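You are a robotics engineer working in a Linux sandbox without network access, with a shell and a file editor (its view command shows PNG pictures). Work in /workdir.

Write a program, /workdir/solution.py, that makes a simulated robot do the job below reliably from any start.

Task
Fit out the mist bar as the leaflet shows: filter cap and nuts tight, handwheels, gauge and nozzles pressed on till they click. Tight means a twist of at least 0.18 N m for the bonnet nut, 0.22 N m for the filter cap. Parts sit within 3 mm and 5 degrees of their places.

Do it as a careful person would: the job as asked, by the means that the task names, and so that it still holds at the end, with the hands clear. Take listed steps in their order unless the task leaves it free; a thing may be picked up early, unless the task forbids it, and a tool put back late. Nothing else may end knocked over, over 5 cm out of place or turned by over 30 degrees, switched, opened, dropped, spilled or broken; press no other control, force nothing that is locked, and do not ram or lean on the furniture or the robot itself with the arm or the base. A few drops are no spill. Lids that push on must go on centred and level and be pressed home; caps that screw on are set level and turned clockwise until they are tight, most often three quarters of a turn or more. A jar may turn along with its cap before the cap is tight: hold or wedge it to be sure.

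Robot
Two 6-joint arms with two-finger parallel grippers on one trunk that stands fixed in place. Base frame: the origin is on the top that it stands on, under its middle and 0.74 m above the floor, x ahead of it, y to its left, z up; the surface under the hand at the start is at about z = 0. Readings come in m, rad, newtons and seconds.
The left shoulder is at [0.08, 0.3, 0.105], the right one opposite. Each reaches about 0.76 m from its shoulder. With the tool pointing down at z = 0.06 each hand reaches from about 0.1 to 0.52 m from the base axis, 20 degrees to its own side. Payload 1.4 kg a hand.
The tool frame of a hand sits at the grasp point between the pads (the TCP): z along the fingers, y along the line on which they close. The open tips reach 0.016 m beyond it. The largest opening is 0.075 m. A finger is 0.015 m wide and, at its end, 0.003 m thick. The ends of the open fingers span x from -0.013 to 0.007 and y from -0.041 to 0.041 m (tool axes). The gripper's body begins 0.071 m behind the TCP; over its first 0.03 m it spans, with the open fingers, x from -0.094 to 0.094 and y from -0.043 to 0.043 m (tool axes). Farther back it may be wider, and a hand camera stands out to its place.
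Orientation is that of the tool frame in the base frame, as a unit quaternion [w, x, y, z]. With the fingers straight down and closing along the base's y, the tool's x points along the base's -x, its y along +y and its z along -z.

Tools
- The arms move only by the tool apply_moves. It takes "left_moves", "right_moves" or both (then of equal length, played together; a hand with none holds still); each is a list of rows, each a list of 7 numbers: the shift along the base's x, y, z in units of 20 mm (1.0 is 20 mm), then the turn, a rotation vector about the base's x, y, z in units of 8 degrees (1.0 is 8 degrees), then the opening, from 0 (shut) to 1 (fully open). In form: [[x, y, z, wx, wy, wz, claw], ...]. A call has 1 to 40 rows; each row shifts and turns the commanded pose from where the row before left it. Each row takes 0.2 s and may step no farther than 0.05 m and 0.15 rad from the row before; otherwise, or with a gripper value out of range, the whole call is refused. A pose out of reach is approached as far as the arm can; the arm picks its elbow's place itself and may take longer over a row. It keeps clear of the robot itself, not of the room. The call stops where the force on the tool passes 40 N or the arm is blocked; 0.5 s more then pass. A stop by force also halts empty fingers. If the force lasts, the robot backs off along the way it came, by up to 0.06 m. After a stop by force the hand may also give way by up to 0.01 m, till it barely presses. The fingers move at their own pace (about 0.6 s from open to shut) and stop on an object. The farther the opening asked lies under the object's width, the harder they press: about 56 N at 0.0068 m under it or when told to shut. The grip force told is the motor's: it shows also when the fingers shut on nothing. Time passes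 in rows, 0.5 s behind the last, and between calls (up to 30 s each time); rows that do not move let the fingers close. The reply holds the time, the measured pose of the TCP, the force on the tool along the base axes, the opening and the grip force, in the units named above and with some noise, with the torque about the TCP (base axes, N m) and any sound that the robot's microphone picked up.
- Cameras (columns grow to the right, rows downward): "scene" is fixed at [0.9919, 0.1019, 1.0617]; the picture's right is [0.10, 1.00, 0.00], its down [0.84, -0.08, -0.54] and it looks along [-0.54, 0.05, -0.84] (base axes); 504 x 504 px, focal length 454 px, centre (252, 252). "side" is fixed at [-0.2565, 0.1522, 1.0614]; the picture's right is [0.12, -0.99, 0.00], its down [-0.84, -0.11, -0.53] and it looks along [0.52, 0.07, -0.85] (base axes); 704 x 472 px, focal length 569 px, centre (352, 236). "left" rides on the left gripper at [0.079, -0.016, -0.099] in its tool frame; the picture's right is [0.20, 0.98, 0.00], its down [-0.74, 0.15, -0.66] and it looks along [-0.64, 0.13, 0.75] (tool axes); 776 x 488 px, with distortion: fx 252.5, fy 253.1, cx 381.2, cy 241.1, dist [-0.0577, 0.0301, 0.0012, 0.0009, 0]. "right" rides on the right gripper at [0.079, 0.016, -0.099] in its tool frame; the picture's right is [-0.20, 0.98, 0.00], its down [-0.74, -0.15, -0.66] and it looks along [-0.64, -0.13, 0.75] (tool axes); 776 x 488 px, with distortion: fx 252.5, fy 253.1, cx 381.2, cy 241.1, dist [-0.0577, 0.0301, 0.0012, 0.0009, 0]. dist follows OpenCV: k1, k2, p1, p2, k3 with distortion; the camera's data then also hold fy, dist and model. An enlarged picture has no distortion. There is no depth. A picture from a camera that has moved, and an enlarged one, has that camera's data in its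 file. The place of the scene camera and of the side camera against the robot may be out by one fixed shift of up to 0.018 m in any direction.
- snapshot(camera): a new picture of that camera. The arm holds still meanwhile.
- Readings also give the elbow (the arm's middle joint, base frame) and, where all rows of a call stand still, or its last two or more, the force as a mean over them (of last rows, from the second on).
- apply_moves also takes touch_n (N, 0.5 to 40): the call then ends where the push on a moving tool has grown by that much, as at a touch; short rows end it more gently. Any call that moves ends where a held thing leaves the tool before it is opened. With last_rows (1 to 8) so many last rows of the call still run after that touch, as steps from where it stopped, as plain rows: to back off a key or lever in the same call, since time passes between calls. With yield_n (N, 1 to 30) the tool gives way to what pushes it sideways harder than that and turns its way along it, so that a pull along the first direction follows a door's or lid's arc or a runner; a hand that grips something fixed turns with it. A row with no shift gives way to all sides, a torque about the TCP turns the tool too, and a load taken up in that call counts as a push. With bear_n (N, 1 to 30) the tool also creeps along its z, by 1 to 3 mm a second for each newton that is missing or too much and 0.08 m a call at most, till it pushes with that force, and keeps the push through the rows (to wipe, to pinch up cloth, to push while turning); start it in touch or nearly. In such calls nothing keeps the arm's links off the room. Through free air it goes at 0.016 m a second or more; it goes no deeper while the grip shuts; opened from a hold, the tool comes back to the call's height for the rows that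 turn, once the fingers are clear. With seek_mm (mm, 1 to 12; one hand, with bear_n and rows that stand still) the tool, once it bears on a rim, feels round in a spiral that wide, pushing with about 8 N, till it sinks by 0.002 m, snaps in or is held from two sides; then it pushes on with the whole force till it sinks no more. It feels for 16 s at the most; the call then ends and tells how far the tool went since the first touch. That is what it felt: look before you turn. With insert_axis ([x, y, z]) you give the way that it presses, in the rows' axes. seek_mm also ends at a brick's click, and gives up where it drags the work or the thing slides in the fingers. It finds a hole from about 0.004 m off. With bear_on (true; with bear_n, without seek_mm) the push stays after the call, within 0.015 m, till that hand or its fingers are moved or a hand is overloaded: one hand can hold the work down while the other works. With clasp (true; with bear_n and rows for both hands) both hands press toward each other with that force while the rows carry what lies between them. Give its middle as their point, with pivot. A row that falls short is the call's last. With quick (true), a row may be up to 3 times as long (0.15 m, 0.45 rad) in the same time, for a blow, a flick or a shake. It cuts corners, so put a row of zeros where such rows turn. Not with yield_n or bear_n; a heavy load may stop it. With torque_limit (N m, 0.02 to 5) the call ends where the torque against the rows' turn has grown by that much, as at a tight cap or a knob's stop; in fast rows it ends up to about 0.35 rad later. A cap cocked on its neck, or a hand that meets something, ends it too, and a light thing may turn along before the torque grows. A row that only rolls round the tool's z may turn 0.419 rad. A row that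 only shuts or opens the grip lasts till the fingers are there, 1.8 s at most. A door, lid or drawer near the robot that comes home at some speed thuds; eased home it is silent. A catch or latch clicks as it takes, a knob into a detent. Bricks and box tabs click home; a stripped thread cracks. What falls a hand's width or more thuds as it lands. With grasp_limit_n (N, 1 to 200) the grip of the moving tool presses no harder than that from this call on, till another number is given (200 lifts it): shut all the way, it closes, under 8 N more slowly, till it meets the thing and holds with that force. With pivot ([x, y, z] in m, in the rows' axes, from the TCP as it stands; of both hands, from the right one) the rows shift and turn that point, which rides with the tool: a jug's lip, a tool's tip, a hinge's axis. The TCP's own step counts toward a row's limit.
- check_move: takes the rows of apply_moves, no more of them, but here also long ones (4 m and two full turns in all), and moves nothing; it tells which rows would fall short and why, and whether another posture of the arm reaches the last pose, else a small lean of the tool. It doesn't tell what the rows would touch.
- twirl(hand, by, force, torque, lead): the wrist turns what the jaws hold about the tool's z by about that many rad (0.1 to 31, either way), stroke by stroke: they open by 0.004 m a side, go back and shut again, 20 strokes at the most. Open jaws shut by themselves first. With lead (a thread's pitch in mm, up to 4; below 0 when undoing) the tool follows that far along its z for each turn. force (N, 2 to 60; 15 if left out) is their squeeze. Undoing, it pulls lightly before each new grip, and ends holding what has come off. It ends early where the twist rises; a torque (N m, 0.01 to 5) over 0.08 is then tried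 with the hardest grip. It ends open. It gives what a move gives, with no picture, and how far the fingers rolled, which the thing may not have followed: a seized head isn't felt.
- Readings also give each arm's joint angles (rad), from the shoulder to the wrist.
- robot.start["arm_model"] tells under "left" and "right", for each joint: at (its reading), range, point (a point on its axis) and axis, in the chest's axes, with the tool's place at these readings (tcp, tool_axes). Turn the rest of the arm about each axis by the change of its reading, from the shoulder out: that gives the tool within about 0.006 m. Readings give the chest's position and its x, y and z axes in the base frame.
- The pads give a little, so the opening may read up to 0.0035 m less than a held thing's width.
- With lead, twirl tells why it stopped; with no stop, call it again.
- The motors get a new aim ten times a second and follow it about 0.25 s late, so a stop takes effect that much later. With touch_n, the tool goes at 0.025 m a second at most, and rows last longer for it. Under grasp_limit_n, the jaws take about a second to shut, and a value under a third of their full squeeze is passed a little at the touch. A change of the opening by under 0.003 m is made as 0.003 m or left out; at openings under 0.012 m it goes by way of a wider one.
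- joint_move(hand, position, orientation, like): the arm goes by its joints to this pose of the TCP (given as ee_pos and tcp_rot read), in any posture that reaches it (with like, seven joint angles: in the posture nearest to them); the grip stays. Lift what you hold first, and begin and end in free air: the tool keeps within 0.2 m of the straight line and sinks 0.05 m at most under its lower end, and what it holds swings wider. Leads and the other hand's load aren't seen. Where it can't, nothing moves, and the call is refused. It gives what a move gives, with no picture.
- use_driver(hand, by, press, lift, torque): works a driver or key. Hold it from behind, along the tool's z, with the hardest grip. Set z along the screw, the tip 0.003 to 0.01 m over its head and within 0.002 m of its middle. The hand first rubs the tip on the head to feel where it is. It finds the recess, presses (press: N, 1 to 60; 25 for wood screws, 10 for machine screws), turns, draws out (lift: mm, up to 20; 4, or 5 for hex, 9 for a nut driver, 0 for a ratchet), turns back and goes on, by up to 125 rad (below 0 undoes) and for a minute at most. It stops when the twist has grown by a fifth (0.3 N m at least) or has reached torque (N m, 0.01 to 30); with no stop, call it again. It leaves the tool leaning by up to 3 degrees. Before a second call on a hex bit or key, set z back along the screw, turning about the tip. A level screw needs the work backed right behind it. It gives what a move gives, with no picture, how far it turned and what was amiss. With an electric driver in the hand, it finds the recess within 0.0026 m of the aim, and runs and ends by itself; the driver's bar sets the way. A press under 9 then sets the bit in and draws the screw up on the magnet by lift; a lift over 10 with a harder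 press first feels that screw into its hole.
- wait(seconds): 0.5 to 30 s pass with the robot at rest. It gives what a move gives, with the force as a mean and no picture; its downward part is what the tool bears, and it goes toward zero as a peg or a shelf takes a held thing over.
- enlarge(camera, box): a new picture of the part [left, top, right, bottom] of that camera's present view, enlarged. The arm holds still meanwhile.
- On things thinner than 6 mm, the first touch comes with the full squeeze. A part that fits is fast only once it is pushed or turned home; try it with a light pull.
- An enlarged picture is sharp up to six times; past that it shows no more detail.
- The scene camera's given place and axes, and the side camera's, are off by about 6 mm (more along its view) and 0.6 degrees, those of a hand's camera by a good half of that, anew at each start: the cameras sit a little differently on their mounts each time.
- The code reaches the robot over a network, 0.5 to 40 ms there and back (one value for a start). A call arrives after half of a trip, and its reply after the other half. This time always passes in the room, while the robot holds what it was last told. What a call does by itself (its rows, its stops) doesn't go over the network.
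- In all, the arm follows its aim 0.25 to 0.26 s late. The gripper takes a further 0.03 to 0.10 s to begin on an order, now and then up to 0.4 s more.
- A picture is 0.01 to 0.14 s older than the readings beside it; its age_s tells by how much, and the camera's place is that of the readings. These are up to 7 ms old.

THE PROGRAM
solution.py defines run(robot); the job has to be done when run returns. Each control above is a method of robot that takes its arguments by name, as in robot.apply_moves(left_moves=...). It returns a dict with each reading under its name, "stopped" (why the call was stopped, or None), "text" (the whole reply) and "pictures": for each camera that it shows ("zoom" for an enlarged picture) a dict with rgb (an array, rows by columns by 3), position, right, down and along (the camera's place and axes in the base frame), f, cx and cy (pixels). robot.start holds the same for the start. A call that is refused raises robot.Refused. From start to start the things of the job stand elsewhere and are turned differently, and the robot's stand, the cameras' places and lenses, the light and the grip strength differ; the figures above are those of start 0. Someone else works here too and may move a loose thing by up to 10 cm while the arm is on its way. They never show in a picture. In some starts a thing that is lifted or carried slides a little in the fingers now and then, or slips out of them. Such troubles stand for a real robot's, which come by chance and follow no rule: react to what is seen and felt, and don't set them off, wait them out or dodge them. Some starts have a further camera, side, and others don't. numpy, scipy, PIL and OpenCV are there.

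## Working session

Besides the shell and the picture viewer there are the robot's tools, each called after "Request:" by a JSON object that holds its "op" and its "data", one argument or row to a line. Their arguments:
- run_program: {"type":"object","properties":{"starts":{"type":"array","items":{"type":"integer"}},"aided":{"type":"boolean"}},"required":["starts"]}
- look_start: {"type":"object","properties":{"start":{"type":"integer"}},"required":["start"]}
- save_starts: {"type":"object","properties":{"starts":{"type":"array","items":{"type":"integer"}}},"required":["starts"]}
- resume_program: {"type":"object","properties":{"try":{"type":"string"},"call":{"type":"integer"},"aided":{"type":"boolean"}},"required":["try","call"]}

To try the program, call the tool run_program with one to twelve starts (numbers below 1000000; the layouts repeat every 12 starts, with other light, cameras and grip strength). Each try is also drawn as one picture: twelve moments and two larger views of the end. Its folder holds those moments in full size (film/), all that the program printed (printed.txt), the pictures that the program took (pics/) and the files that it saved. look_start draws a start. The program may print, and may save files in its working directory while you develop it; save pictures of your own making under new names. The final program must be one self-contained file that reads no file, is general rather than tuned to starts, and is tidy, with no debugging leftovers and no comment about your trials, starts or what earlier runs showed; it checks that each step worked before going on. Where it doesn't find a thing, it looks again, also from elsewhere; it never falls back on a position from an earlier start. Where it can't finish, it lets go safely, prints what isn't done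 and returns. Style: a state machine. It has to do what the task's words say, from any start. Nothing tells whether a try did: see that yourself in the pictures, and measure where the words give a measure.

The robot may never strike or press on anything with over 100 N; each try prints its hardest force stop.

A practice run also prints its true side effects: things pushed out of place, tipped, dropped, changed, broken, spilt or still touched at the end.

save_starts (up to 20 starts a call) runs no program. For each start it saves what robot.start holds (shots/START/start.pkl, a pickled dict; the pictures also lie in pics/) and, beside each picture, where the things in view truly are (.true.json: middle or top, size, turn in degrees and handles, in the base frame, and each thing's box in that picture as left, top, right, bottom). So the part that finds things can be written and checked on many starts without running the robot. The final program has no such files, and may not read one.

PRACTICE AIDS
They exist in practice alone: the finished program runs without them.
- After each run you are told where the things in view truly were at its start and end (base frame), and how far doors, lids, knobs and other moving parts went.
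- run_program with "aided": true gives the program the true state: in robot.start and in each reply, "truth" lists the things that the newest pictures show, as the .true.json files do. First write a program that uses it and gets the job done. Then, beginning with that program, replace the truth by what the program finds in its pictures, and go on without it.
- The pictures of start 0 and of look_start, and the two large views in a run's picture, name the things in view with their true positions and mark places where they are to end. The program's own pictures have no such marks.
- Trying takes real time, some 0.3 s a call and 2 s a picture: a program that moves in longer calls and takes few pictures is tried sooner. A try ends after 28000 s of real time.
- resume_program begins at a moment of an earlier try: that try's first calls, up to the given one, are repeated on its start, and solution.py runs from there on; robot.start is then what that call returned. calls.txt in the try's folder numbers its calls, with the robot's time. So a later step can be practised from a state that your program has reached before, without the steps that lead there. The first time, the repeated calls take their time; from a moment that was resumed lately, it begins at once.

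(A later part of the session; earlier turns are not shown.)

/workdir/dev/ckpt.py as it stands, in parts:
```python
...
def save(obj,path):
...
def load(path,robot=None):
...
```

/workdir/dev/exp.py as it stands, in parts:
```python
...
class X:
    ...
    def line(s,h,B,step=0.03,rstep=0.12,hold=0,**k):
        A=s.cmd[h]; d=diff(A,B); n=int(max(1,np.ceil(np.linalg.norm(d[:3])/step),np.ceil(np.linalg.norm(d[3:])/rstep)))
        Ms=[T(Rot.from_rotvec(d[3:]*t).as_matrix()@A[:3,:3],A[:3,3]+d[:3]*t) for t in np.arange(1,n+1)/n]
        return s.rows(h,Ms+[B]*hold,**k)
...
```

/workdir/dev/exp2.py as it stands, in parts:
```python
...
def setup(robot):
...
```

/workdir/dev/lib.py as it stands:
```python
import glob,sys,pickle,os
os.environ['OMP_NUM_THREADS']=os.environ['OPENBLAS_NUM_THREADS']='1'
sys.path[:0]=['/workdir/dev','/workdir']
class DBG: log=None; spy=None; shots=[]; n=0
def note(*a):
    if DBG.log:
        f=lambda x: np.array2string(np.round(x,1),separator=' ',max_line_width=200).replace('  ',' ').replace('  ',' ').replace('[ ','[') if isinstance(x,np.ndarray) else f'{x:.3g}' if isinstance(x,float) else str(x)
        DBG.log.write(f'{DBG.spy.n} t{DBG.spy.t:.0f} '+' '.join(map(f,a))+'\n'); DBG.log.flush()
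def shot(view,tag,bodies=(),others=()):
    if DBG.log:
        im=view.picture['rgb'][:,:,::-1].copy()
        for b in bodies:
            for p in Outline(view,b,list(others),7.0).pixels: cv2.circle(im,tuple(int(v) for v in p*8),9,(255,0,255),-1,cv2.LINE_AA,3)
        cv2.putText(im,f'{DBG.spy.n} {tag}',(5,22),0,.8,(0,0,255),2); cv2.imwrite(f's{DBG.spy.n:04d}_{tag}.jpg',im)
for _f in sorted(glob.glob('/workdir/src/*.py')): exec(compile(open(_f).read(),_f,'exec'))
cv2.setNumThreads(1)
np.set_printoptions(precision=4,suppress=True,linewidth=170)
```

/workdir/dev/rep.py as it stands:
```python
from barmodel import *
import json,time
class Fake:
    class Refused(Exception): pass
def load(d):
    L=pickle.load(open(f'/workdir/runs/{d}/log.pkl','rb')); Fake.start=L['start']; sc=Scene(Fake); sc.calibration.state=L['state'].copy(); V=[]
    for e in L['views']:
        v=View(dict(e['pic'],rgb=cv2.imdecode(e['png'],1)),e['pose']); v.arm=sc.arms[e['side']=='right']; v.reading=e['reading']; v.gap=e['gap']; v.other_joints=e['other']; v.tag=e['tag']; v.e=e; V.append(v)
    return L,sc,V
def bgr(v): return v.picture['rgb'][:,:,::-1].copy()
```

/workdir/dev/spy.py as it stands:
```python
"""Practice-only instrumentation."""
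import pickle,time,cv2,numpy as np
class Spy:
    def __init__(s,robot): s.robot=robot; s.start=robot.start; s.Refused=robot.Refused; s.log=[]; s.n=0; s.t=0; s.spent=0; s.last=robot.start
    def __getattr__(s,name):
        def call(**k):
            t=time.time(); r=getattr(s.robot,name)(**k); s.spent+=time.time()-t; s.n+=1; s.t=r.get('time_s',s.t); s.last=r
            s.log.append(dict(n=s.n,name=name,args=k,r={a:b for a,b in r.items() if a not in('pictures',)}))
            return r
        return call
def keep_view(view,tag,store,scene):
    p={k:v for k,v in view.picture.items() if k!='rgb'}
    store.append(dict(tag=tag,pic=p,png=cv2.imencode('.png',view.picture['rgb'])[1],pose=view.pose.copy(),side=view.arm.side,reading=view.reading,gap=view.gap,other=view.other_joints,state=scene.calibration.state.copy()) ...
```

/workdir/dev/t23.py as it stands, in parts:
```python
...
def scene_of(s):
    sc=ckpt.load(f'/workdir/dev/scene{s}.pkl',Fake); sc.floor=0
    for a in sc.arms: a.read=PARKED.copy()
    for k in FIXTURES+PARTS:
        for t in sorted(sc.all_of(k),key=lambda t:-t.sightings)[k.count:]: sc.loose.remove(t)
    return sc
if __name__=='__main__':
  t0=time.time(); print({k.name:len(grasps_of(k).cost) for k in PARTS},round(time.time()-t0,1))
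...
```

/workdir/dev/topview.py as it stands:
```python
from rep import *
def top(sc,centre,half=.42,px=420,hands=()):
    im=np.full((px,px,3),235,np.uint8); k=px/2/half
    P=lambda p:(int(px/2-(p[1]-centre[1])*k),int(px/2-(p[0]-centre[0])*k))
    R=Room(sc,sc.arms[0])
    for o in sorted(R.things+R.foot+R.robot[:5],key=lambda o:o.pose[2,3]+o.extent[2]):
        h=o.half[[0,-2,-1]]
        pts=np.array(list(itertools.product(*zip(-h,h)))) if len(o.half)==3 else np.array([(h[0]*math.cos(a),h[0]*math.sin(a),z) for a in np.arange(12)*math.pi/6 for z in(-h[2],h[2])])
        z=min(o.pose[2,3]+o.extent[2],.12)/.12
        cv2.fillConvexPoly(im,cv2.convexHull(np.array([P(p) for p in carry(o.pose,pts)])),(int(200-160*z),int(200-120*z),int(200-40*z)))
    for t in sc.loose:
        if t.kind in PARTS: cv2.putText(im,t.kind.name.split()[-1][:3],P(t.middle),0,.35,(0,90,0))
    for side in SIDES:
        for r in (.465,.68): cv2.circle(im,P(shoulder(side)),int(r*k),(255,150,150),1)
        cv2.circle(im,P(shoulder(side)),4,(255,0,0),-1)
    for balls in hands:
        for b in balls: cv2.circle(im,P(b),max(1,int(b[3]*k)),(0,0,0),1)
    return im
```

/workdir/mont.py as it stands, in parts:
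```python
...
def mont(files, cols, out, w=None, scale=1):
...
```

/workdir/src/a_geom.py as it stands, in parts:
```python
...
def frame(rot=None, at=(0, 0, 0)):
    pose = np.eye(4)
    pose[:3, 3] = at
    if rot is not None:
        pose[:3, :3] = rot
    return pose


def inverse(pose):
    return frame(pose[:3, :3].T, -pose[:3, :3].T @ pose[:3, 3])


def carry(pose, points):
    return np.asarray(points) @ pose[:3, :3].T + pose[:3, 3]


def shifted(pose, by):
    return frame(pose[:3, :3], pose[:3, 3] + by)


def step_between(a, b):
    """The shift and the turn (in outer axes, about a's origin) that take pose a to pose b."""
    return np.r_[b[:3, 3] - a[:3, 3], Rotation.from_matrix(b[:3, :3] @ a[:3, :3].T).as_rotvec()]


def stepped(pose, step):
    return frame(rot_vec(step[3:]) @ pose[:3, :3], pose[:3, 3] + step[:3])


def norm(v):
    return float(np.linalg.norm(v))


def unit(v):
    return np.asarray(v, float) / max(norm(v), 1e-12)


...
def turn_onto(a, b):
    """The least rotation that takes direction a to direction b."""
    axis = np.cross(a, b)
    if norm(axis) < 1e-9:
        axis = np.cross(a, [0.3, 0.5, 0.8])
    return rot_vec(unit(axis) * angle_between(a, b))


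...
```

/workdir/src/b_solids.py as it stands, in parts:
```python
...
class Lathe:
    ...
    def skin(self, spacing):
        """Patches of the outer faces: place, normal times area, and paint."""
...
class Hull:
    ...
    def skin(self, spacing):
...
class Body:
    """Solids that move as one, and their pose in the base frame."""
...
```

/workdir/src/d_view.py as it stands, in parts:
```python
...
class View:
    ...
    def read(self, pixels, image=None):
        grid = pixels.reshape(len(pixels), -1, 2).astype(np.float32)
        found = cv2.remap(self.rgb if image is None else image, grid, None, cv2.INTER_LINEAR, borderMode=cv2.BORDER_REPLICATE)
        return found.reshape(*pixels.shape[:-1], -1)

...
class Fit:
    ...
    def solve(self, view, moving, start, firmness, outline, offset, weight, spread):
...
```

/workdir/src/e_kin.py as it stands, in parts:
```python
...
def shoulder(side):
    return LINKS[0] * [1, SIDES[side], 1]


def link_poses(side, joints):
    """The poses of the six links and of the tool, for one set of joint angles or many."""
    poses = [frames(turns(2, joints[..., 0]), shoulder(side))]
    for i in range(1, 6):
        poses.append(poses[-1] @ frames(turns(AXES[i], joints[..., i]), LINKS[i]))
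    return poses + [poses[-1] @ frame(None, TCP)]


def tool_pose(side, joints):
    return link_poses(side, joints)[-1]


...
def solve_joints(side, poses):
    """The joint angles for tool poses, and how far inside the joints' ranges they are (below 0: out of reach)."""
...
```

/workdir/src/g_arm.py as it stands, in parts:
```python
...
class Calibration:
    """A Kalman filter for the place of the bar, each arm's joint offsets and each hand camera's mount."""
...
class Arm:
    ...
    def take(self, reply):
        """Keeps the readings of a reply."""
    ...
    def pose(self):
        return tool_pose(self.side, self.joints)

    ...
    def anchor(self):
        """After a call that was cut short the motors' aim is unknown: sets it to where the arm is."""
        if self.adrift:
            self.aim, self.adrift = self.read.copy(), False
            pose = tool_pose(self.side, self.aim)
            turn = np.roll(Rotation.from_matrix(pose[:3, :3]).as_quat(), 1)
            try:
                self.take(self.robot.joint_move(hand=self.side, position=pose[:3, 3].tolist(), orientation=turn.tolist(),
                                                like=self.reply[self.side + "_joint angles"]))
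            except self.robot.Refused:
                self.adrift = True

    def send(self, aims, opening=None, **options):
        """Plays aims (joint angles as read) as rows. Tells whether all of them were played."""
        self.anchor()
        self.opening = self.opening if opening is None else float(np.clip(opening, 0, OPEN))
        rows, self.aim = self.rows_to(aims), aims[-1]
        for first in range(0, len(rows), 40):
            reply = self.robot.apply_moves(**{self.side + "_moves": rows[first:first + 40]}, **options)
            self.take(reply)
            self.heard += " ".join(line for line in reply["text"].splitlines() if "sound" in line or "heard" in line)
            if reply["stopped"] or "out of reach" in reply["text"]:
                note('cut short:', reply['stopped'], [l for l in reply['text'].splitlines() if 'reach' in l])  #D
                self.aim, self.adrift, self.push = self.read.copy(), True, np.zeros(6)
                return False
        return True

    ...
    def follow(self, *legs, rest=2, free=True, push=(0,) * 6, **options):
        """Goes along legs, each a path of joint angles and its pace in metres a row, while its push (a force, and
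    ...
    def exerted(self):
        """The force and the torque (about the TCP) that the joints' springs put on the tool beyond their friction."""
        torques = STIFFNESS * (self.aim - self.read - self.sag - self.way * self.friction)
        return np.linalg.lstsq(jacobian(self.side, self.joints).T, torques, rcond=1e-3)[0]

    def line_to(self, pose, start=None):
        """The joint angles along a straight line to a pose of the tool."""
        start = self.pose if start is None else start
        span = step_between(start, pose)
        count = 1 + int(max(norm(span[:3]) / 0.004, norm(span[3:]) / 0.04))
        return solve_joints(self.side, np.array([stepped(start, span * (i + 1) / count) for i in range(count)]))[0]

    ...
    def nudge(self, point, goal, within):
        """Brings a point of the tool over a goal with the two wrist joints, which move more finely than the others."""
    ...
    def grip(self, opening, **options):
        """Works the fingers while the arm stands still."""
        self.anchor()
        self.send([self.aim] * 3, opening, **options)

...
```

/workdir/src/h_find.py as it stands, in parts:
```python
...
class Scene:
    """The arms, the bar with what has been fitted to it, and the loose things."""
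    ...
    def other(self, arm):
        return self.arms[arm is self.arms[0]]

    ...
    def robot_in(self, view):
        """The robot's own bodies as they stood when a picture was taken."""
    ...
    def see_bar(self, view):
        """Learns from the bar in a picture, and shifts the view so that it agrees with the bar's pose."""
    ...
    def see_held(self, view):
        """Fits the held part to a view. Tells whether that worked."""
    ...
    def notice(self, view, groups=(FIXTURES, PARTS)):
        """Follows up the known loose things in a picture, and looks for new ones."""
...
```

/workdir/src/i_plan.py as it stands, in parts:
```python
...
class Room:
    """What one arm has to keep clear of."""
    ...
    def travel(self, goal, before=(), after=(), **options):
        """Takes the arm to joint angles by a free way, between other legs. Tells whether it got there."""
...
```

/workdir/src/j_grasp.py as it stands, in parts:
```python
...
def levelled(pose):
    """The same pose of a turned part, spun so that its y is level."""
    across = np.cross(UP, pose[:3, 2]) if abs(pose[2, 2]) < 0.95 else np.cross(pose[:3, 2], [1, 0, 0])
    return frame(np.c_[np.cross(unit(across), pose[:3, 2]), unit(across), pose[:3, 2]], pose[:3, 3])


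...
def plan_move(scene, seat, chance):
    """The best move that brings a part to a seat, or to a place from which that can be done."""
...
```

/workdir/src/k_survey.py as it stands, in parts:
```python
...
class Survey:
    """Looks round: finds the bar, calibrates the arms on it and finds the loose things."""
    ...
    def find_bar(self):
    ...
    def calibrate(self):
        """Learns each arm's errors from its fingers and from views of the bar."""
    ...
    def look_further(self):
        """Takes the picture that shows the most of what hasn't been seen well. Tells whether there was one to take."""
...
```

View /workdir/v/m.png

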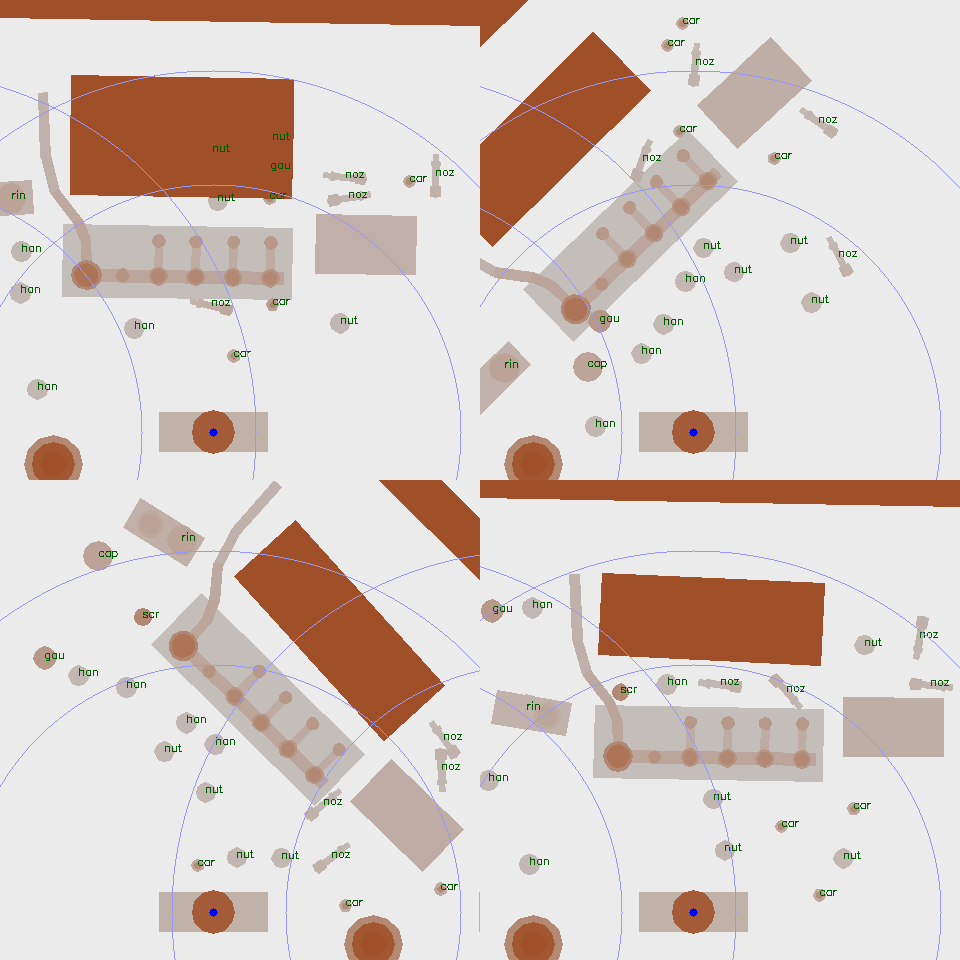

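```bash
cd /workdir
cat > src/l_job.py <<'EOF'


SQUEEZE = {SCREEN: 10, RING: 2}


class Job:
    """The state machine. Each state does one thing, checks it, and returns the state to go on with."""

    def __init__(self, robot):
        self.scene = Scene(robot)
        self.survey, self.chance = Survey(self.scene), np.random.default_rng(2)
        self.todo = [list(step) for step in STEPS]
        self.move = self.seat = self.tool = None

    def look_round(self):
        scene = self.scene
        if not (self.survey.find_bar() and self.survey.calibrate()):
            return None
        for _ in range(9):
            self.survey.look_further()
        scene.floor = 0
        return self.choose

    def choose(self):
        scene = self.scene
        self.todo = [step for step in self.todo if step]
        if not self.todo:
            return None
        self.seat = max(self.todo[0], key=lambda seat: min(norm((scene.bar @ seat.pose)[:3, 3] - shoulder(side)) for side in SIDES))
        self.move = plan_move(scene, self.seat, self.chance)
        if self.move is None:
            note('no move for', self.seat.kind.name)  #D
            self.todo[0].remove(self.seat)
            return self.choose
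        m = self.move  #D
        note('MOVE', m.thing.kind.name, m.thing.middle * 1e3, m.arm.side, 'tilt', m.pick.grasps.tilt[m.grasp] / DEG, 'h', m.pick.grasps.height[m.grasp] * 1e3, 'skew', m.pick.skew / DEG, 'cost', m.cost, 'seat' if m.seat else m.put.pose[:3, 3] * 1e3)  #D
        return self.approach

    def park(self, arm):
        return np.abs(arm.joints - PARKED).max() < 0.15 or Room(self.scene, arm).travel(PARKED)

    def hover(self, arm, tool, **options):
        """Takes the tool to a pose by a free way."""
        joints, inside = solve_joints(arm.side, tool)
        return inside > 0 and Room(self.scene, arm).travel(joints, rest=3, **options)

    def approach(self):
        scene, move = self.scene, self.move
        arm, thing, tool = move.arm, move.thing, move.pick.tool(move.grasp)
        self.park(scene.other(arm))
        arm.opening = move.pick.opening
        if not self.hover(arm, shifted(tool, RISE * UP)):
            thing.failures.append((arm, tool))
            return self.choose
        before = thing.middle
        view = scene.look(arm, thing.middle, 0.075)
        thing.blur = max(thing.blur, 3 * MM)
        scene.notice(view)
        shot(view, 'pick', [thing])  #D
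        note('seen', thing in scene.loose, (thing.middle - before) * 1e3, 'blur', thing.blur * 1e3, 'arm off', step_between(shifted(tool, RISE * UP), arm.pose) * 1e3)  #D
        if thing not in scene.loose or norm(thing.middle - before) > 0.012:
            return self.choose
        self.tool = levelled(thing.pose) @ inverse(move.pick.pose) @ tool
        return self.grasp

    def grasp(self):
        scene, move = self.scene, self.move
        arm, thing, grasps = move.arm, move.thing, move.pick.grasps
        above = arm.line_to(shifted(self.tool, 0.8 * RISE * UP))
        arm.follow((above, 0.012), (arm.line_to(self.tool, shifted(self.tool, 0.8 * RISE * UP)), 0.008), free=False)
        note('down', step_between(self.tool, arm.pose) * 1e3)  #D
        tool = arm.pose
        arm.grip(0, grasp_limit_n=SQUEEZE.get(thing.kind, 20))
        note('gap', arm.gap * 1e3, 'width', grasps.width[move.grasp] * 1e3, 'force', arm.reply[arm.side + '_grasp_force'], step_between(tool, arm.pose) * 1e3)  #D
        seen = inverse(tool) @ levelled(thing.pose)
        planned = grasps.in_tool[move.grasp]
        pinch = grasps.height[move.grasp] * UP
        axis = planned[:3, 2] if move.pick.skew else unit(seen[:3, 2] * [1, 0, 1])
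        thing.in_tool = frame(turn_onto(planned[:3, 2], axis) @ planned[:3, :3], carry(seen, pinch) * [1, 0, 1]) @ frame(None, -pinch)
        scene.loose.remove(thing)
        arm.held = thing
        arm.go(shifted(arm.pose, RISE * UP), 0.012, rest=0, free=False)
        if arm.gap < 0.5 * grasps.width[move.grasp]:
            return self.lost
        return self.bring

    def lost(self):
        arm = self.move.arm
        note('LOST', arm.gap * 1e3)  #D
        arm.held = None
        arm.grip(0.04)
        self.park(arm)
        self.survey.look_further()
        return self.choose

    def tool_for(self, height):
        """The pose of the tool that holds the part in line over its goal, with its foot so much higher."""
        move = self.move
        goal = shifted(self.scene.bar @ move.seat.pose if move.seat else move.put.pose, height * UP)
        part = move.put.tool(move.grasp) @ move.thing.in_tool
        return frame(turn_onto(part[:3, 2], goal[:3, 2]) @ part[:3, :3], goal[:3, 3]) @ inverse(move.thing.in_tool)

    def bring(self):
        move = self.move
        if not self.hover(move.arm, self.tool_for(move.put.rise - 4 * MM)):
            return self.lost
        return self.align

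    def align(self):
        scene, move = self.scene, self.move
        arm, thing, seat = move.arm, move.thing, move.seat
        self.slip = np.eye(4)
        if seat:
            view = scene.look(arm)
            fit = scene.see_bar(view)
            self.slip = view.slip
            shot(view, 'bar', [Body(BAR, scene.bar)], scene.robot_in(view))  #D
            note('bar', fit and round(fit.match, 2), fit and round(fit.points), 'slip', (carry(view.slip, (scene.bar @ seat.pose)[:3, 3]) - (scene.bar @ seat.pose)[:3, 3]) * 1e3)  #D
        view = scene.look(arm, carry(arm.pose @ thing.in_tool, thing.kind.skin.points), 0.012)
        view.pose = inverse(self.slip) @ view.pose
        scene.see_held(view)
        return self.insert if seat else self.put_down

    def put_down(self):
        move = self.move
        move.arm.go(self.tool_for(0), 0.008, free=False)
        move.thing.pose = levelled(move.put.pose)
        self.scene.loose.append(move.thing)
        return self.let_go

    def foot(self):
        """Where the held part's foot is against its seat, and how it leans."""
        part = inverse(self.slip @ self.scene.bar @ self.move.seat.pose) @ self.move.arm.pose @ self.move.thing.in_tool
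        return np.r_[part[:3, 3], part[:2, 2]]

    def insert(self):
        move = self.move
        arm, seat = move.arm, move.seat
        arm.go(self.slip @ self.tool_for(seat.entry - seat.home + 3 * MM), 0.008)
        note('over', self.foot() * 1e3)  #D
        arm.nudge(move.thing.in_tool[:3, 3], (self.slip @ self.scene.bar @ seat.pose)[:3, 3], 0.5 * MM)
        note('nudged', self.foot() * 1e3)  #D
        return self.experiment  #D

    def let_go(self):
        arm = self.move.arm
        arm.grip(self.move.put.opening)
        arm.held = None
        arm.go(shifted(arm.pose, self.move.put.rise * UP), 0.012, rest=0, free=False)
        return self.choose
EOF
cat > dev/drive.py <<'EOF'
"""Practice driver: checkpoints and logs around the state machine."""
import lib,ckpt,time,traceback,os,glob
from lib import *
from spy import Spy,keep_view
def drive(robot,resume=None,stop=None,setup=None,views=False):
    R=Spy(robot); DBG.spy=R; DBG.log=open('log.txt','w'); t0=time.time(); store=[]
    if resume:
        job,name,R.n=ckpt.load(resume,R)
        for a in job.scene.arms:
            if a.side+'_ee_pos' in robot.start: a.take(robot.start)
    else: job,name=Job(R),'look_round'
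    if views:
        look=lib.Scene.look
        def look2(s,arm,points=None,margin=.01):
            v=look(s,arm,points,margin); keep_view(v,'full' if points is None else 'zoom',store,s); store[-1]['n']=R.n; return v
        lib.Scene.look=look2
    if setup: name=setup(job) or name
    state=getattr(job,name)
    try:
        while state:
            name=state.__name__; ckpt.save((job,name,R.n),f'c{R.n:04d}_{name}.pkl'); note('>',name)
            if stop and stop(job,name): break
            state=state()
    except Exception:
        note(traceback.format_exc()); print(traceback.format_exc()[-600:])
    finally:
        note('real',round(time.time()-t0),'robot',round(R.spent),'cpu',round(time.process_time()))
        pickle.dump(dict(views=store,log=R.log,start=robot.start,state=job.scene.calibration.state),open('log.pkl','wb'))
EOF
cat > solution.py <<'EOF'
import sys; sys.path.insert(0,'/workdir/dev')
from drive import *
def experiment(self):
    move=self.move; arm,seat=move.arm,move.seat
    for z in (seat.entry-seat.home-.006,0.003,-.005,-.012):
        arm.go(self.slip@self.tool_for(z),.006,free=False); note('z',z*1e3,self.foot()*1e3,arm.exerted(),arm.wrench,arm.heard)
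    shot(self.scene.look(arm,(self.scene.bar@seat.pose)[:3,3]+[0,0,.03],.06),'in')
    return None
Job.experiment=experiment
def run(robot): drive(robot,views=True)
EOF
python3 -c "import solution"
```

```text
(no output)
```

Request:
{"op": "run_program", "data": {
  "starts": [3,9]
}}

```text
start 3: the program ran to its end; ended at 174 s after 72 calls; force stops 0; side effects: mb screen is still touched; picture: runs/015_start3/film.png
truly, at the start (base frame, m): valve cartridge middle [0.494, -0.529, 0.029], turned 173.0 degrees; valve cartridge middle [0.34, -0.651, 0.029], turned 0.0 degrees; valve cartridge middle [0.314, -0.561, 0.029], turned -149.0 degrees; valve cartridge middle [0.25, -0.559, 0.029], turned -121.0 degrees; filter screen middle [0.571, -0.01, 0.031], turned 50.0 degrees; sealing ring middle [0.433, -0.03, 0.031], turned -88.0 degrees; bonnet nut middle [0.348, -0.049, 0.008], turned -43.0 degrees; red handwheel middle [0.11, -0.456, 0.008], turned 112.0 degrees; blue mist nozzle middle [0.278, -0.413, 0.014], turned -180.0 degrees; bonnet nut middle [0.122, -0.169, 0.008], turned -6.0 degrees; red handwheel middle [0.148, -0.039, 0.008], turned -177.0 degrees; orange mist nozzle middle [0.467, -0.401, 0.009], turned 25.0 degrees; bonnet nut middle [0.274, -0.634, 0.008], turned 93.0 degrees; red handwheel middle [0.242, -0.271, 0.008], turned 74.0 degrees; orange mist nozzle middle [0.133, -0.583, 0.009], turned -20.0 degrees; bonnet nut middle [0.566, -0.681, 0.008], turned -5.0 degrees
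truly, at the end (base frame, m): valve cartridge middle [0.494, -0.529, 0.029], turned 173.0 degrees; valve cartridge middle [0.34, -0.651, 0.029], turned 0.0 degrees; valve cartridge middle [0.314, -0.561, 0.029], turned -149.0 degrees; valve cartridge middle [0.25, -0.559, 0.029], turned -121.0 degrees; filter screen middle [0.35, -0.166, 0.107], turned -18.0 degrees; sealing ring middle [0.433, -0.03, 0.031], turned -88.0 degrees; bonnet nut middle [0.348, -0.049, 0.008], turned -43.0 degrees; red handwheel middle [0.11, -0.456, 0.008], turned 112.0 degrees; blue mist nozzle middle [0.278, -0.413, 0.014], turned -180.0 degrees; bonnet nut middle [0.122, -0.169, 0.008], turned -6.0 degrees; red handwheel middle [0.148, -0.039, 0.008], turned -177.0 degrees; orange mist nozzle middle [0.467, -0.401, 0.009], turned 25.0 degrees; bonnet nut middle [0.274, -0.634, 0.008], turned 93.0 degrees; red handwheel middle [0.242, -0.271, 0.008], turned 74.0 degrees; orange mist nozzle middle [0.133, -0.583, 0.009], turned -20.0 degrees; bonnet nut middle [0.566, -0.681, 0.008], turned -5.0 degrees

start 9: the program ran to its end; ended at 197 s after 77 calls; force stops 0; side effects: mb screen is still touched; picture: runs/015_start9/film.png
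truly, at the start (base frame, m): valve cartridge middle [0.384, -0.153, 0.029], turned -43.0 degrees; valve cartridge middle [0.394, 0.234, 0.029], turned 125.0 degrees; valve cartridge middle [0.082, 0.158, 0.029], turned -159.0 degrees; valve cartridge middle [0.365, -0.301, 0.029], turned 148.0 degrees; filter screen middle [0.558, 0.094, 0.031], turned 51.0 degrees; sealing ring middle [0.798, 0.234, 0.031], turned -120.0 degrees; bonnet nut middle [0.518, 0.035, 0.008], turned -80.0 degrees; red handwheel middle [0.476, 0.441, 0.008], turned -150.0 degrees; blue mist nozzle middle [0.408, -0.029, 0.009], turned -63.0 degrees; bonnet nut middle [0.417, 0.299, 0.008], turned 157.0 degrees; red handwheel middle [0.348, 0.345, 0.008], turned 79.0 degrees; orange mist nozzle middle [0.148, 0.053, 0.009], turned 142.0 degrees; bonnet nut middle [0.212, 0.102, 0.008], turned -9.0 degrees; red handwheel middle [0.324, 0.17, 0.008], turned -31.0 degrees; orange mist nozzle middle [0.231, 0.018, 0.04], turned 116.0 degrees; bonnet nut middle [0.314, 0.277, 0.008], turned 45.0 degrees
truly, at the end (base frame, m): valve cartridge middle [0.384, -0.153, 0.029], turned -43.0 degrees; valve cartridge middle [0.394, 0.234, 0.029], turned 125.0 degrees; valve cartridge middle [0.082, 0.158, 0.029], turned -159.0 degrees; valve cartridge middle [0.365, -0.301, 0.029], turned 148.0 degrees; filter screen middle [0.576, 0.279, 0.108], turned 42.0 degrees; sealing ring middle [0.798, 0.234, 0.031], turned -120.0 degrees; bonnet nut middle [0.518, 0.035, 0.008], turned -80.0 degrees; red handwheel middle [0.476, 0.441, 0.008], turned -150.0 degrees; blue mist nozzle middle [0.408, -0.029, 0.009], turned -63.0 degrees; bonnet nut middle [0.417, 0.299, 0.008], turned 157.0 degrees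; red handwheel middle [0.348, 0.345, 0.008], turned 79.0 degrees; orange mist nozzle middle [0.148, 0.053, 0.009], turned 142.0 degrees; bonnet nut middle [0.212, 0.102, 0.008], turned -9.0 degrees; red handwheel middle [0.324, 0.17, 0.008], turned -31.0 degrees; orange mist nozzle middle [0.231, 0.018, 0.04], turned 116.0 degrees; bonnet nut middle [0.314, 0.277, 0.008], turned 45.0 degrees
```

```bash
cd /workdir && cat > dev/see.py <<'EOF'
"""see.py RUN cols scale pattern... : montage of debug shots"""
import sys,glob,os; sys.path.insert(0,'/workdir')
import cv2; from mont import mont
os.path.exists('/workdir/v/m.png') and os.remove('/workdir/v/m.png')
fs=[f for d in sys.argv[1].split(',') for p in sys.argv[4:] for f in sorted(glob.glob(f'/workdir/runs/{d}/s*{p}*.jpg'))]
mont([cv2.resize(cv2.imread(f),None,fx=float(sys.argv[3]),fy=float(sys.argv[3]),interpolation=cv2.INTER_AREA) for f in fs],int(sys.argv[2]),'/workdir/v/m.png')
EOF
cat runs/015_start*/log.txt | grep -v '> '; python3 dev/see.py 015_start3,015_start9 4 .5 ''
```

```text
54 t130 MOVE filter screen [563.3 -17.4 30.2] left tilt 37.5 h 62 skew 0 cost 2.74 seat
58 t140 seen True [2.6 2. -4.1] blur 1.19 arm off [0.9 -0.2 8.5 -11.8 -17.2 -2.9]
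59 t145 down [0.5 2.1 -12.3 9.4 21.8 2.4]
60 t147 gap 30.6 width 30.6 force 12.4 [-1.2 0.8 -3.1 1.1 5.2 -0.7]
63 t155 bar 0.87 209 slip [0.8 1.2 -2. ]
64 t155 held 1 0.6 122 [-2.3 -0.5 -2.2 6. 2.9 -4.4]
65 t158 over [0.7 -0.8 45.8 2. 9.7]
67 t160 nudged [0.5 -0.5 46.1 2. 9.7]
68 t163 z 39 [5.5 1. 45.1 -22.8 -9.8] [-1.4 2.3 -2.1 -0.6 -0.3 0.2] [5.9 -6.3 5.5 0.1 0.1 -0. ] 
69 t167 z 3 [24.9 3.9 34.5 -109.9 -35.2] [-2.2 5.6 -6.8 -1.2 -0.7 0.4] [0.1 -7.1 7.1 0.1 0. 0.1] 
70 t170 z -5 [27.5 3.3 28.8 -119.6 -32.2] [-4.2 7.7 -8.5 -1.9 -1.1 0.7] [0.6 -5. 10.6 0. 0. 0.1] 
71 t174 z -12 [29.  3.2 27.5 -130.7 -35. ] [-2.9 5.6 -8.8 -1.4 -0.9 0.6] [-0.6 -4.5 11.5 0.1 0. 0.1] 
72 t174 real 126 robot 103 cpu 24
57 t148 MOVE filter screen [553.4 100.5 30.5] left tilt 30 h 62 skew 0 cost 2.44 seat
61 t162 seen True [1. 3.1 -1.4] blur 1.18 arm off [6. -4.7 8. -20.2 -33. -7.2]
62 t167 down [1.5 4.5 -5.9 6.8 11.8 2.2]
63 t169 gap 30.2 width 30.6 force 11.4 [-0.1 0.2 -0.3 -1.2 -2.8 0. ]
66 t176 bar 0.91 112 slip [-1.4 0.6 -1.8]
67 t176 held 1 0.83 182 [2.2 -0.6 -1.5 7. 5.5 -4.9]
68 t178 over [1.7 -1.7 51.3 -3.6 -3.1]
72 t183 nudged [0.1 0.1 51.3 1.3 -8. ]
73 t186 z 39 [-1.1 2.3 45.4 12.3 -14.3] [4.1 -0.1 0.6 0. 1. 0.1] [7.7 -0.4 6.7 -0. 0.2 -0.1] 
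74 t190 z 3 [-22.8 24.4 43. 106.5 -111.8] [0.9 -0.4 -6.1 0. 0.3 0. ] [5.6 -0.2 5.1 -0.1 0.1 -0.1] 
75 t193 z -5 [-23.5 24.2 30.1 103.8 -104.8] [1.8 -0.4 -4. -0. 0.8 0. ] [2.8 -0.6 7.2 0.1 0.1 0. ] 
76 t196 z -12 [-27.5 28.7 25.8 117.3 -119.8] [2.8 0.3 -3.1 -0.1 1.3 -0. ] [3.4 -0.8 7.4 0.1 0.1 -0. ] 
77 t196 real 136 robot 114 cpu 23
```

View /workdir/v/m.png

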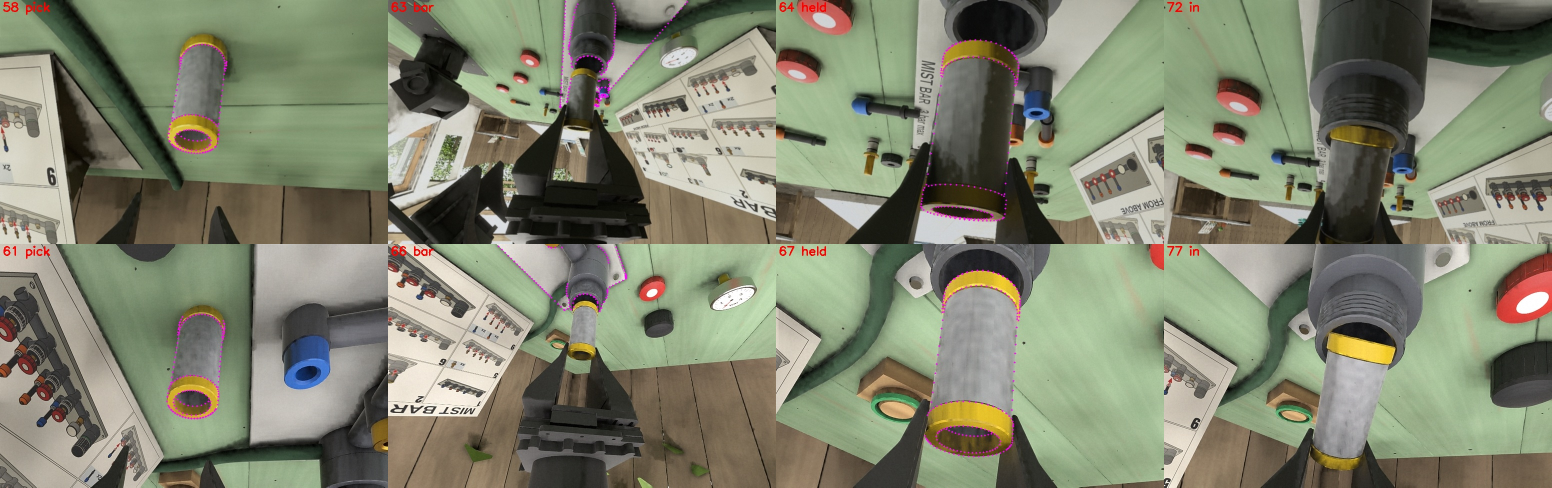

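```bash
cd /workdir/dev && cat > lag.py <<'EOF'
from rep import *
def calls(d):
    L=pickle.load(open(f'/workdir/runs/{d}/log.pkl','rb')); Fake.start=L['start']; out=[]
    for side in SIDES:
        arm=Arm(Fake,side,Calibration()); pose=tool_pose(side,arm.read)
        for e in L['log']:
            if e['name']=='joint_move' and e['args']['hand']==side: break
            rows=e['args'].get(side+'_moves')
            if e['name']=='apply_moves' and rows:
                aims=[solve_joints(side,pose)[0]]
                for r in rows: pose=stepped(pose,np.array(r[:6])*np.repeat([.02,8*DEG],3)); aims.append(solve_joints(side,pose)[0])
                before=arm.read.copy(); arm.take(e['r'])
                if e['r']['stopped'] or 'out of reach' in e['r']['text']: break
                out.append(dict(side=side,aims=np.array(aims),before=before,read=arm.read.copy(),n=e['n'],run=d,gap=arm.gap))
    return out
def grav(side,q):
    P=link_poses(side,q); com=[(1,(0,0,.13),1.47),(2,(-.05,0,.12),.98),(3,(0,0,.05),.47),(4,(0,0,0),.4),(6,(-.035,0,-.1),.8)]
    G=np.zeros(6)
    for j in range(6):
        for i,c,m in com:
            if i>=j: G[j]+=np.cross(carry(P[i],c)-P[j][:3,3],[0,0,-9.81*m])@P[j][:3,AXES[j]]
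    return G
if __name__=='__main__':
  import matplotlib; 
EOF
python3 -c "import matplotlib" ; cat > t27.py <<'EOF'
from lag import *
runs=sorted(os.path.basename(p) for p in glob.glob('/workdir/runs/01[345]_*'))
im=np.full((len(runs)*2*75+10,6*200,3),255,np.uint8); row=0
for d in runs:
  C=calls(d)
  for side in SIDES:
    X=[[] for _ in range(6)]
    for c in C:
        if c['side']!=side or len(c['aims'])<6 or len(c['aims'])>40: continue
        a=c['aims']; G=grav(side,c['read'])
        for j in range(6):
            k=-2; moved=a[k,j]-a[max(-len(a),k-7),j]
            if abs(moved)>.05 and abs(c['read'][j]-c['before'][j])>.03 and np.sign(moved)==np.sign(a[-2,j]-a[-1,j]): X[j].append((G[j],np.sign(moved),a[k,j]-c['read'][j]))
    if len(X[1])<7: continue
    txt=[]
    for j in range(6):
        x=np.array(X[j]); A=np.c_[np.ones(len(x)),x[:,1],x[:,0],x[:,1]*np.abs(x[:,0])][:,:4 if j in(1,2,3) else 2]
        p=np.linalg.solve(A.T@A+1e-3*np.eye(A.shape[1]),A.T@x[:,2]); txt.append(f"{np.round(p*1e3,1)}~{np.std(x[:,2]-A@p)*1e3:.1f}")
        for g,w,l in x: cv2.circle(im,(int(j*200+40+g*(12 if j<3 else 50)+60*(j in(0,4,5))),int(row*75+40-l*900)),2,(0,0,255) if w>0 else (255,0,0),-1)
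        cv2.line(im,(j*200,row*75+40),(j*200+190,row*75+40),(200,200,200))
    row+=1; print(d[4:],side[0],len(X[1]),' '.join(txt).replace('  ',' ').replace('  ',' '))
cv2.imwrite('/workdir/v/m.png',im[:row*75+10])
EOF
sed -i '/^if __name__/,$d' lag.py; python3 t27.py
```

```text
start0 l 9 [-3.2 5.8]~1.3 [-1.5 5. -0.3 2.4]~3.6 [ 77.7 -90. -15.3 20.2]~5.2 [-5.2 10.6 5.5 8.1]~2.2 [-0.7 12.8]~2.2 [-1. 11.3]~2.2
start5 l 8 [-4.5 8.6]~2.8 [-6.2 0.2 0.6 3. ]~2.2 [ 20.6 -29.2 -4.8 9. ]~1.4 [-40.5 -13.9 46.3 31. ]~3.6 [-0.4 13.8]~1.5 [-3.6 11.8]~2.6
start5 r 9 [-0.7 9.7]~2.2 [0. 2.7 0. 2.2]~1.7 [-7.9 17.9 0.4 0.1]~1.4 [ 13.3 25.5 -12.8 -8.7]~0.3 [ 0.7 16. ]~3.0 [-0.8 16.2]~3.2
start1 l 9 [-0.9 9.3]~2.2 [ 0.6 8.5 -0.7 1.5]~3.5 [ 2.9 13.8 -0.7 0.5]~4.1 [ 4.6 18.9 -5.3 -3.9]~2.0 [-1.3 11.2]~3.3 [ 0.1 12.6]~3.0
start11 l 8 [ 4.1 13.4]~8.0 [-7.2 -1.2 -0.5 3.5]~2.3 [-53.5 64.2 10.9 -9.1]~3.5 [ 31.3 -25.8 -49. 60.6]~1.6 [ 5.8 15.8]~3.1 [12. 26.1]~2.9
start11 r 8 [ 2.6 11.7]~4.7 [-13.3 -7.4 0.8 4.4]~1.7 [ 16. -57.3 -3.2 13.7]~1.1 [ 5.6 -9.8 -7.2 39.7]~0.1 [ 0.1 14.8]~3.3 [4.9 7.3]~4.5
start2 l 11 [0.2 8. ]~2.9 [-0.4 5.5 -0. 2. ]~2.8 [-12.1 21.8 0.7 -0.9]~4.4 [ 8.5 4.6 -4.2 10.8]~2.7 [ 1.9 13.6]~4.4 [-0.7 10.2]~3.6
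start4 r 7 [-0.9 5.8]~4.3 [ 5.3 8.8 -1.4 1.4]~1.8 [ 60.8 -33.2 -11.6 9.1]~5.0 [ 1.4 16.8 -3.5 -3.1]~2.6 [-1.8 15.6]~3.0 [0.4 7.4]~5.7
start7 l 11 [0.8 7.7]~1.7 [-2.4 6.3 0.1 1.9]~2.5 [ 56.4 -38.5 -11. 10.3]~4.1 [-18.2 21.9 21. -2.7]~0.7 [ 4. 12.2]~2.8 [-1.4 13.2]~3.3
start8 l 8 [2.8 6.3]~4.3 [ 1.9 7.9 -0.4 1.2]~3.9 [-63.3 80.6 11. -12.5]~3.3 [ 15.1 7.4 -13.3 9.7]~0.0 [ 5.7 16. ]~1.1 [3.8 9.9]~3.2
start8 r 9 [1.6 8.1]~1.5 [-8. -1.9 0.7 2.3]~3.4 [-19.7 21.9 3.9 -0.1]~1.6 [ 3.7 -12.9 -5.6 36.1]~0.3 [ 2.9 14.8]~2.2 [ 3.4 10.7]~3.0
start3 l 8 [ 2.5 12.3]~4.4 [-5.8 2.5 0.1 2.5]~3.0 [ 2.4 -32.5 -0.6 9.3]~5.6 [-48.2 -13.8 50.5 37.8]~0.7 [ 2.1 13.7]~1.6 [ 0.7 12.5]~3.9
start3 r 12 [-1.5 8.8]~4.7 [-37.2 -37.2 3.4 6. ]~3.6 [ 43.3 -78. -9.9 17.6]~12.2 [-7.1 17.2 11.9 0.7]~0.8 [ 0.4 17.2]~4.7 [-0.4 11.2]~4.8
start9 l 11 [-0.1 10.8]~4.0 [ 5.4 9.1 -1.6 1.3]~9.4 [-101.3 111.5 18.7 -17.1]~9.1 [-3.6 17.4 3.9 1.3]~4.4 [ 1.3 14.9]~5.5 [ 0.8 12.3]~3.6Traceback (most recent call last):
  File "<string>", line 1, in <module>
    import matplotlib
ModuleNotFoundError: No module named 'matplotlib'
```

```bash
cd /workdir/dev && cat > t28.py <<'EOF'
from lag import *
for d,n0 in (('015_start3',56),('015_start9',59)):
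  for c in calls(d):
    if c['side']=='left' and n0<=c['n']<=n0+13:
        a=c['aims']; print(c['n'],len(a),'G',np.round(grav('left',c['read'])[1:4],1),'moved',np.round((c['read']-c['before'])*1e3).astype(int),'lead',np.round((a[-2]-c['read'])*1e3).astype(int),'end',np.round((a[-1]-c['read'])*1e3).astype(int))
EOF
python3 t28.py
```

```text
57 21 G [13.1  6.1  1. ] moved [-461  913 -692 -219 -685 1060] lead [-10  33 -32  -5 -12  10] end [  0  22 -15  14   0  -4]
59 19 G [13.3  6.2  0.9] moved [  19   12  198 -160   13   -2] lead [  6 -39  28 -23  10   1] end [  6 -39  28 -23  10   1]
60 4 G [13.3  6.2  0.9] moved [ 1 -5 17 -8  2  1] lead [  5 -33  11 -14   8   0] end [  5 -33  11 -14   8   0]
61 12 G [13.3  6.   0.9] moved [   0   48 -245  194    0    2] lead [ 1 12  6  4  2 -4] end [ 1 12  6  4  2 -4]
62 25 G [11.7  5.8  0.8] moved [-376 -237  166  157  484  719] lead [-9 31  3 14 14  9] end [  1  18 -16  -3   1  -4]
65 11 G [11.8  5.9  0.8] moved [ 15  -8  75 -69  12   1] lead [ 10 -19  24 -24   7  11] end [ 0 -5  7 -8 -5 -1]
66 5 G [11.8  5.9  0.8] moved [ 1  3 -4  4  0  1] lead [  0   1   1  -6 -17  -3] end [ 0  1  1 -6 -4 -3]
67 5 G [11.8  5.9  0.8] moved [ 0 -1  2 -1 -1 -2] lead [  1   5  -5  17 -15  -1] end [ 1  5 -5 -1 -2 -1]
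68 11 G [11.7  6.   0.8] moved [-11 -31  69 -71  -2   0] lead [ -7  -8  22  -7 -18  -2] end [ -7  -8  22  -7 -18  -2]
69 19 G [11.6  6.3  0.9] moved [  -3  -47  167 -207   37   -5] lead [ 23  14  43  37 -55   3] end [ 23  14  43  37 -55   3]
60 23 G [12.5  5.7  0.7] moved [-1352   806  -737   -75 -1026   670] lead [ -8  10   5  -6 -11  13] end [ 4 -3 20 13  2  1]
62 20 G [12.5  5.9  0.6] moved [  25  -33  247 -163    0   10] lead [  6 -30  20 -21   3   7] end [  6 -30  20 -21   3   7]
63 4 G [12.5  5.9  0.6] moved [  0  -6  13 -10   0   0] lead [  6 -24   7 -11   3   7] end [  6 -24   7 -11   3   7]
64 12 G [12.5  5.7  0.6] moved [   1   33 -221  186    2   -1] lead [ 2 21 -8  6  4  5] end [ 2 21 -8  6  4  5]
65 19 G [10.8  5.9  0.8] moved [ 411 -295  308 -156  358  695] lead [ 8 23 -4 -9 11  9] end [ -3  10 -17   9  -3  -2]
68 8 G [10.8  6.   0.8] moved [-13   2  15 -12 -13  -1] lead [-12  23  11 -23 -18 -13] end [-2  8 -1 -7 -5 -4]
69 5 G [10.8  6.   0.8] moved [ 2  1 -3 -9  3  3] lead [ -2   2   3 -19  -4  -2] end [-2  2  3 -1 -4 -2]
70 5 G [10.8  6.   0.8] moved [ 0  0  0  0 -1 -1] lead [-1  3  0 20 -1  3] end [-1  3  0  3 -1  3]
71 5 G [10.8  6.   0.8] moved [ 0  1 -3  3  0  0] lead [ 0  2  2 17 -2  1] end [ 0  2  2 -1 -2  1]
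72 5 G [10.8  6.   0.8] moved [-1 -3  6 -3 -1 -1] lead [ 1  5 -6 22 -1  2] end [ 1  5 -6  4 -1  2]
```

```bash
cd /workdir && cp solution.py dev/sol_exp1.py && cat > solution.py <<'EOF'
import sys; sys.path.insert(0,'/workdir/dev')
from drive import *
def run(robot):
    R=Spy(robot); sc=Scene(R); out={}
    for a in sc.arms: a.follow((PARKED,FAST))
    arm=sc.arms[0]
    for name,q in (('mid',[0.3,0.1,1.7,1.0,0,0]),('far',[0.3,0.55,0.9,0.8,0,0])):
        q=np.array(q); arm.follow((q,FAST),rest=4); rec=[]; aim=arm.aim.copy()
        def go(rows,tag):
            arm.send(rows); rec.append((tag,R.t,arm.aim.copy(),arm.read.copy()))
        w=np.array([.5,1,1,.6,.6,.5])*np.array([1,1,-1,1,1,1])
        for d in [1]*16+[-1]*26+[1]*20: aim=aim+d*w*.005; go([aim],'stair')
        for d,n in ((-1,10),(1,10),(-1,3),(1,3),(-1,20),(1,20)):
            rows=[aim+d*w*.16*(i+1)/n for i in range(n)]; aim=rows[-1]; go(rows,'ramp')
            for i in range(4): go([aim],'hold')
        out[name]=rec
    pickle.dump(out,open('id.pkl','wb'))
EOF
```

```text
(no output)
```

Request:
{"op": "run_program", "data": {
  "starts": [3]
}}

```text
start 3: the program ran to its end; ended at 177 s after 188 calls; force stops 0; side effects: none; picture: runs/016_start3/film.png
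truly, at the start (base frame, m): valve cartridge middle [0.494, -0.529, 0.029], turned 173.0 degrees; valve cartridge middle [0.34, -0.651, 0.029], turned 0.0 degrees; valve cartridge middle [0.314, -0.561, 0.029], turned -149.0 degrees; valve cartridge middle [0.25, -0.559, 0.029], turned -121.0 degrees; filter screen middle [0.571, -0.01, 0.031], turned 50.0 degrees; sealing ring middle [0.433, -0.03, 0.031], turned -88.0 degrees; bonnet nut middle [0.348, -0.049, 0.008], turned -43.0 degrees; red handwheel middle [0.11, -0.456, 0.008], turned 112.0 degrees; blue mist nozzle middle [0.278, -0.413, 0.014], turned -180.0 degrees; bonnet nut middle [0.122, -0.169, 0.008], turned -6.0 degrees; red handwheel middle [0.148, -0.039, 0.008], turned -177.0 degrees; orange mist nozzle middle [0.467, -0.401, 0.009], turned 25.0 degrees; bonnet nut middle [0.274, -0.634, 0.008], turned 93.0 degrees; red handwheel middle [0.242, -0.271, 0.008], turned 74.0 degrees; orange mist nozzle middle [0.133, -0.583, 0.009], turned -20.0 degrees; bonnet nut middle [0.566, -0.681, 0.008], turned -5.0 degrees
truly, at the end (base frame, m): valve cartridge middle [0.494, -0.529, 0.029], turned 173.0 degrees; valve cartridge middle [0.34, -0.651, 0.029], turned 0.0 degrees; valve cartridge middle [0.314, -0.561, 0.029], turned -149.0 degrees; valve cartridge middle [0.25, -0.559, 0.029], turned -121.0 degrees; filter screen middle [0.571, -0.01, 0.031], turned 50.0 degrees; sealing ring middle [0.433, -0.03, 0.031], turned -88.0 degrees; bonnet nut middle [0.348, -0.049, 0.008], turned -43.0 degrees; red handwheel middle [0.11, -0.456, 0.008], turned 112.0 degrees; blue mist nozzle middle [0.278, -0.413, 0.014], turned -180.0 degrees; bonnet nut middle [0.122, -0.169, 0.008], turned -6.0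 degrees; red handwheel middle [0.148, -0.039, 0.008], turned -177.0 degrees; orange mist nozzle middle [0.467, -0.401, 0.009], turned 25.0 degrees; bonnet nut middle [0.274, -0.634, 0.008], turned 93.0 degrees; red handwheel middle [0.242, -0.271, 0.008], turned 74.0 degrees; orange mist nozzle middle [0.133, -0.583, 0.009], turned -20.0 degrees; bonnet nut middle [0.566, -0.681, 0.008], turned -5.0 degrees
```

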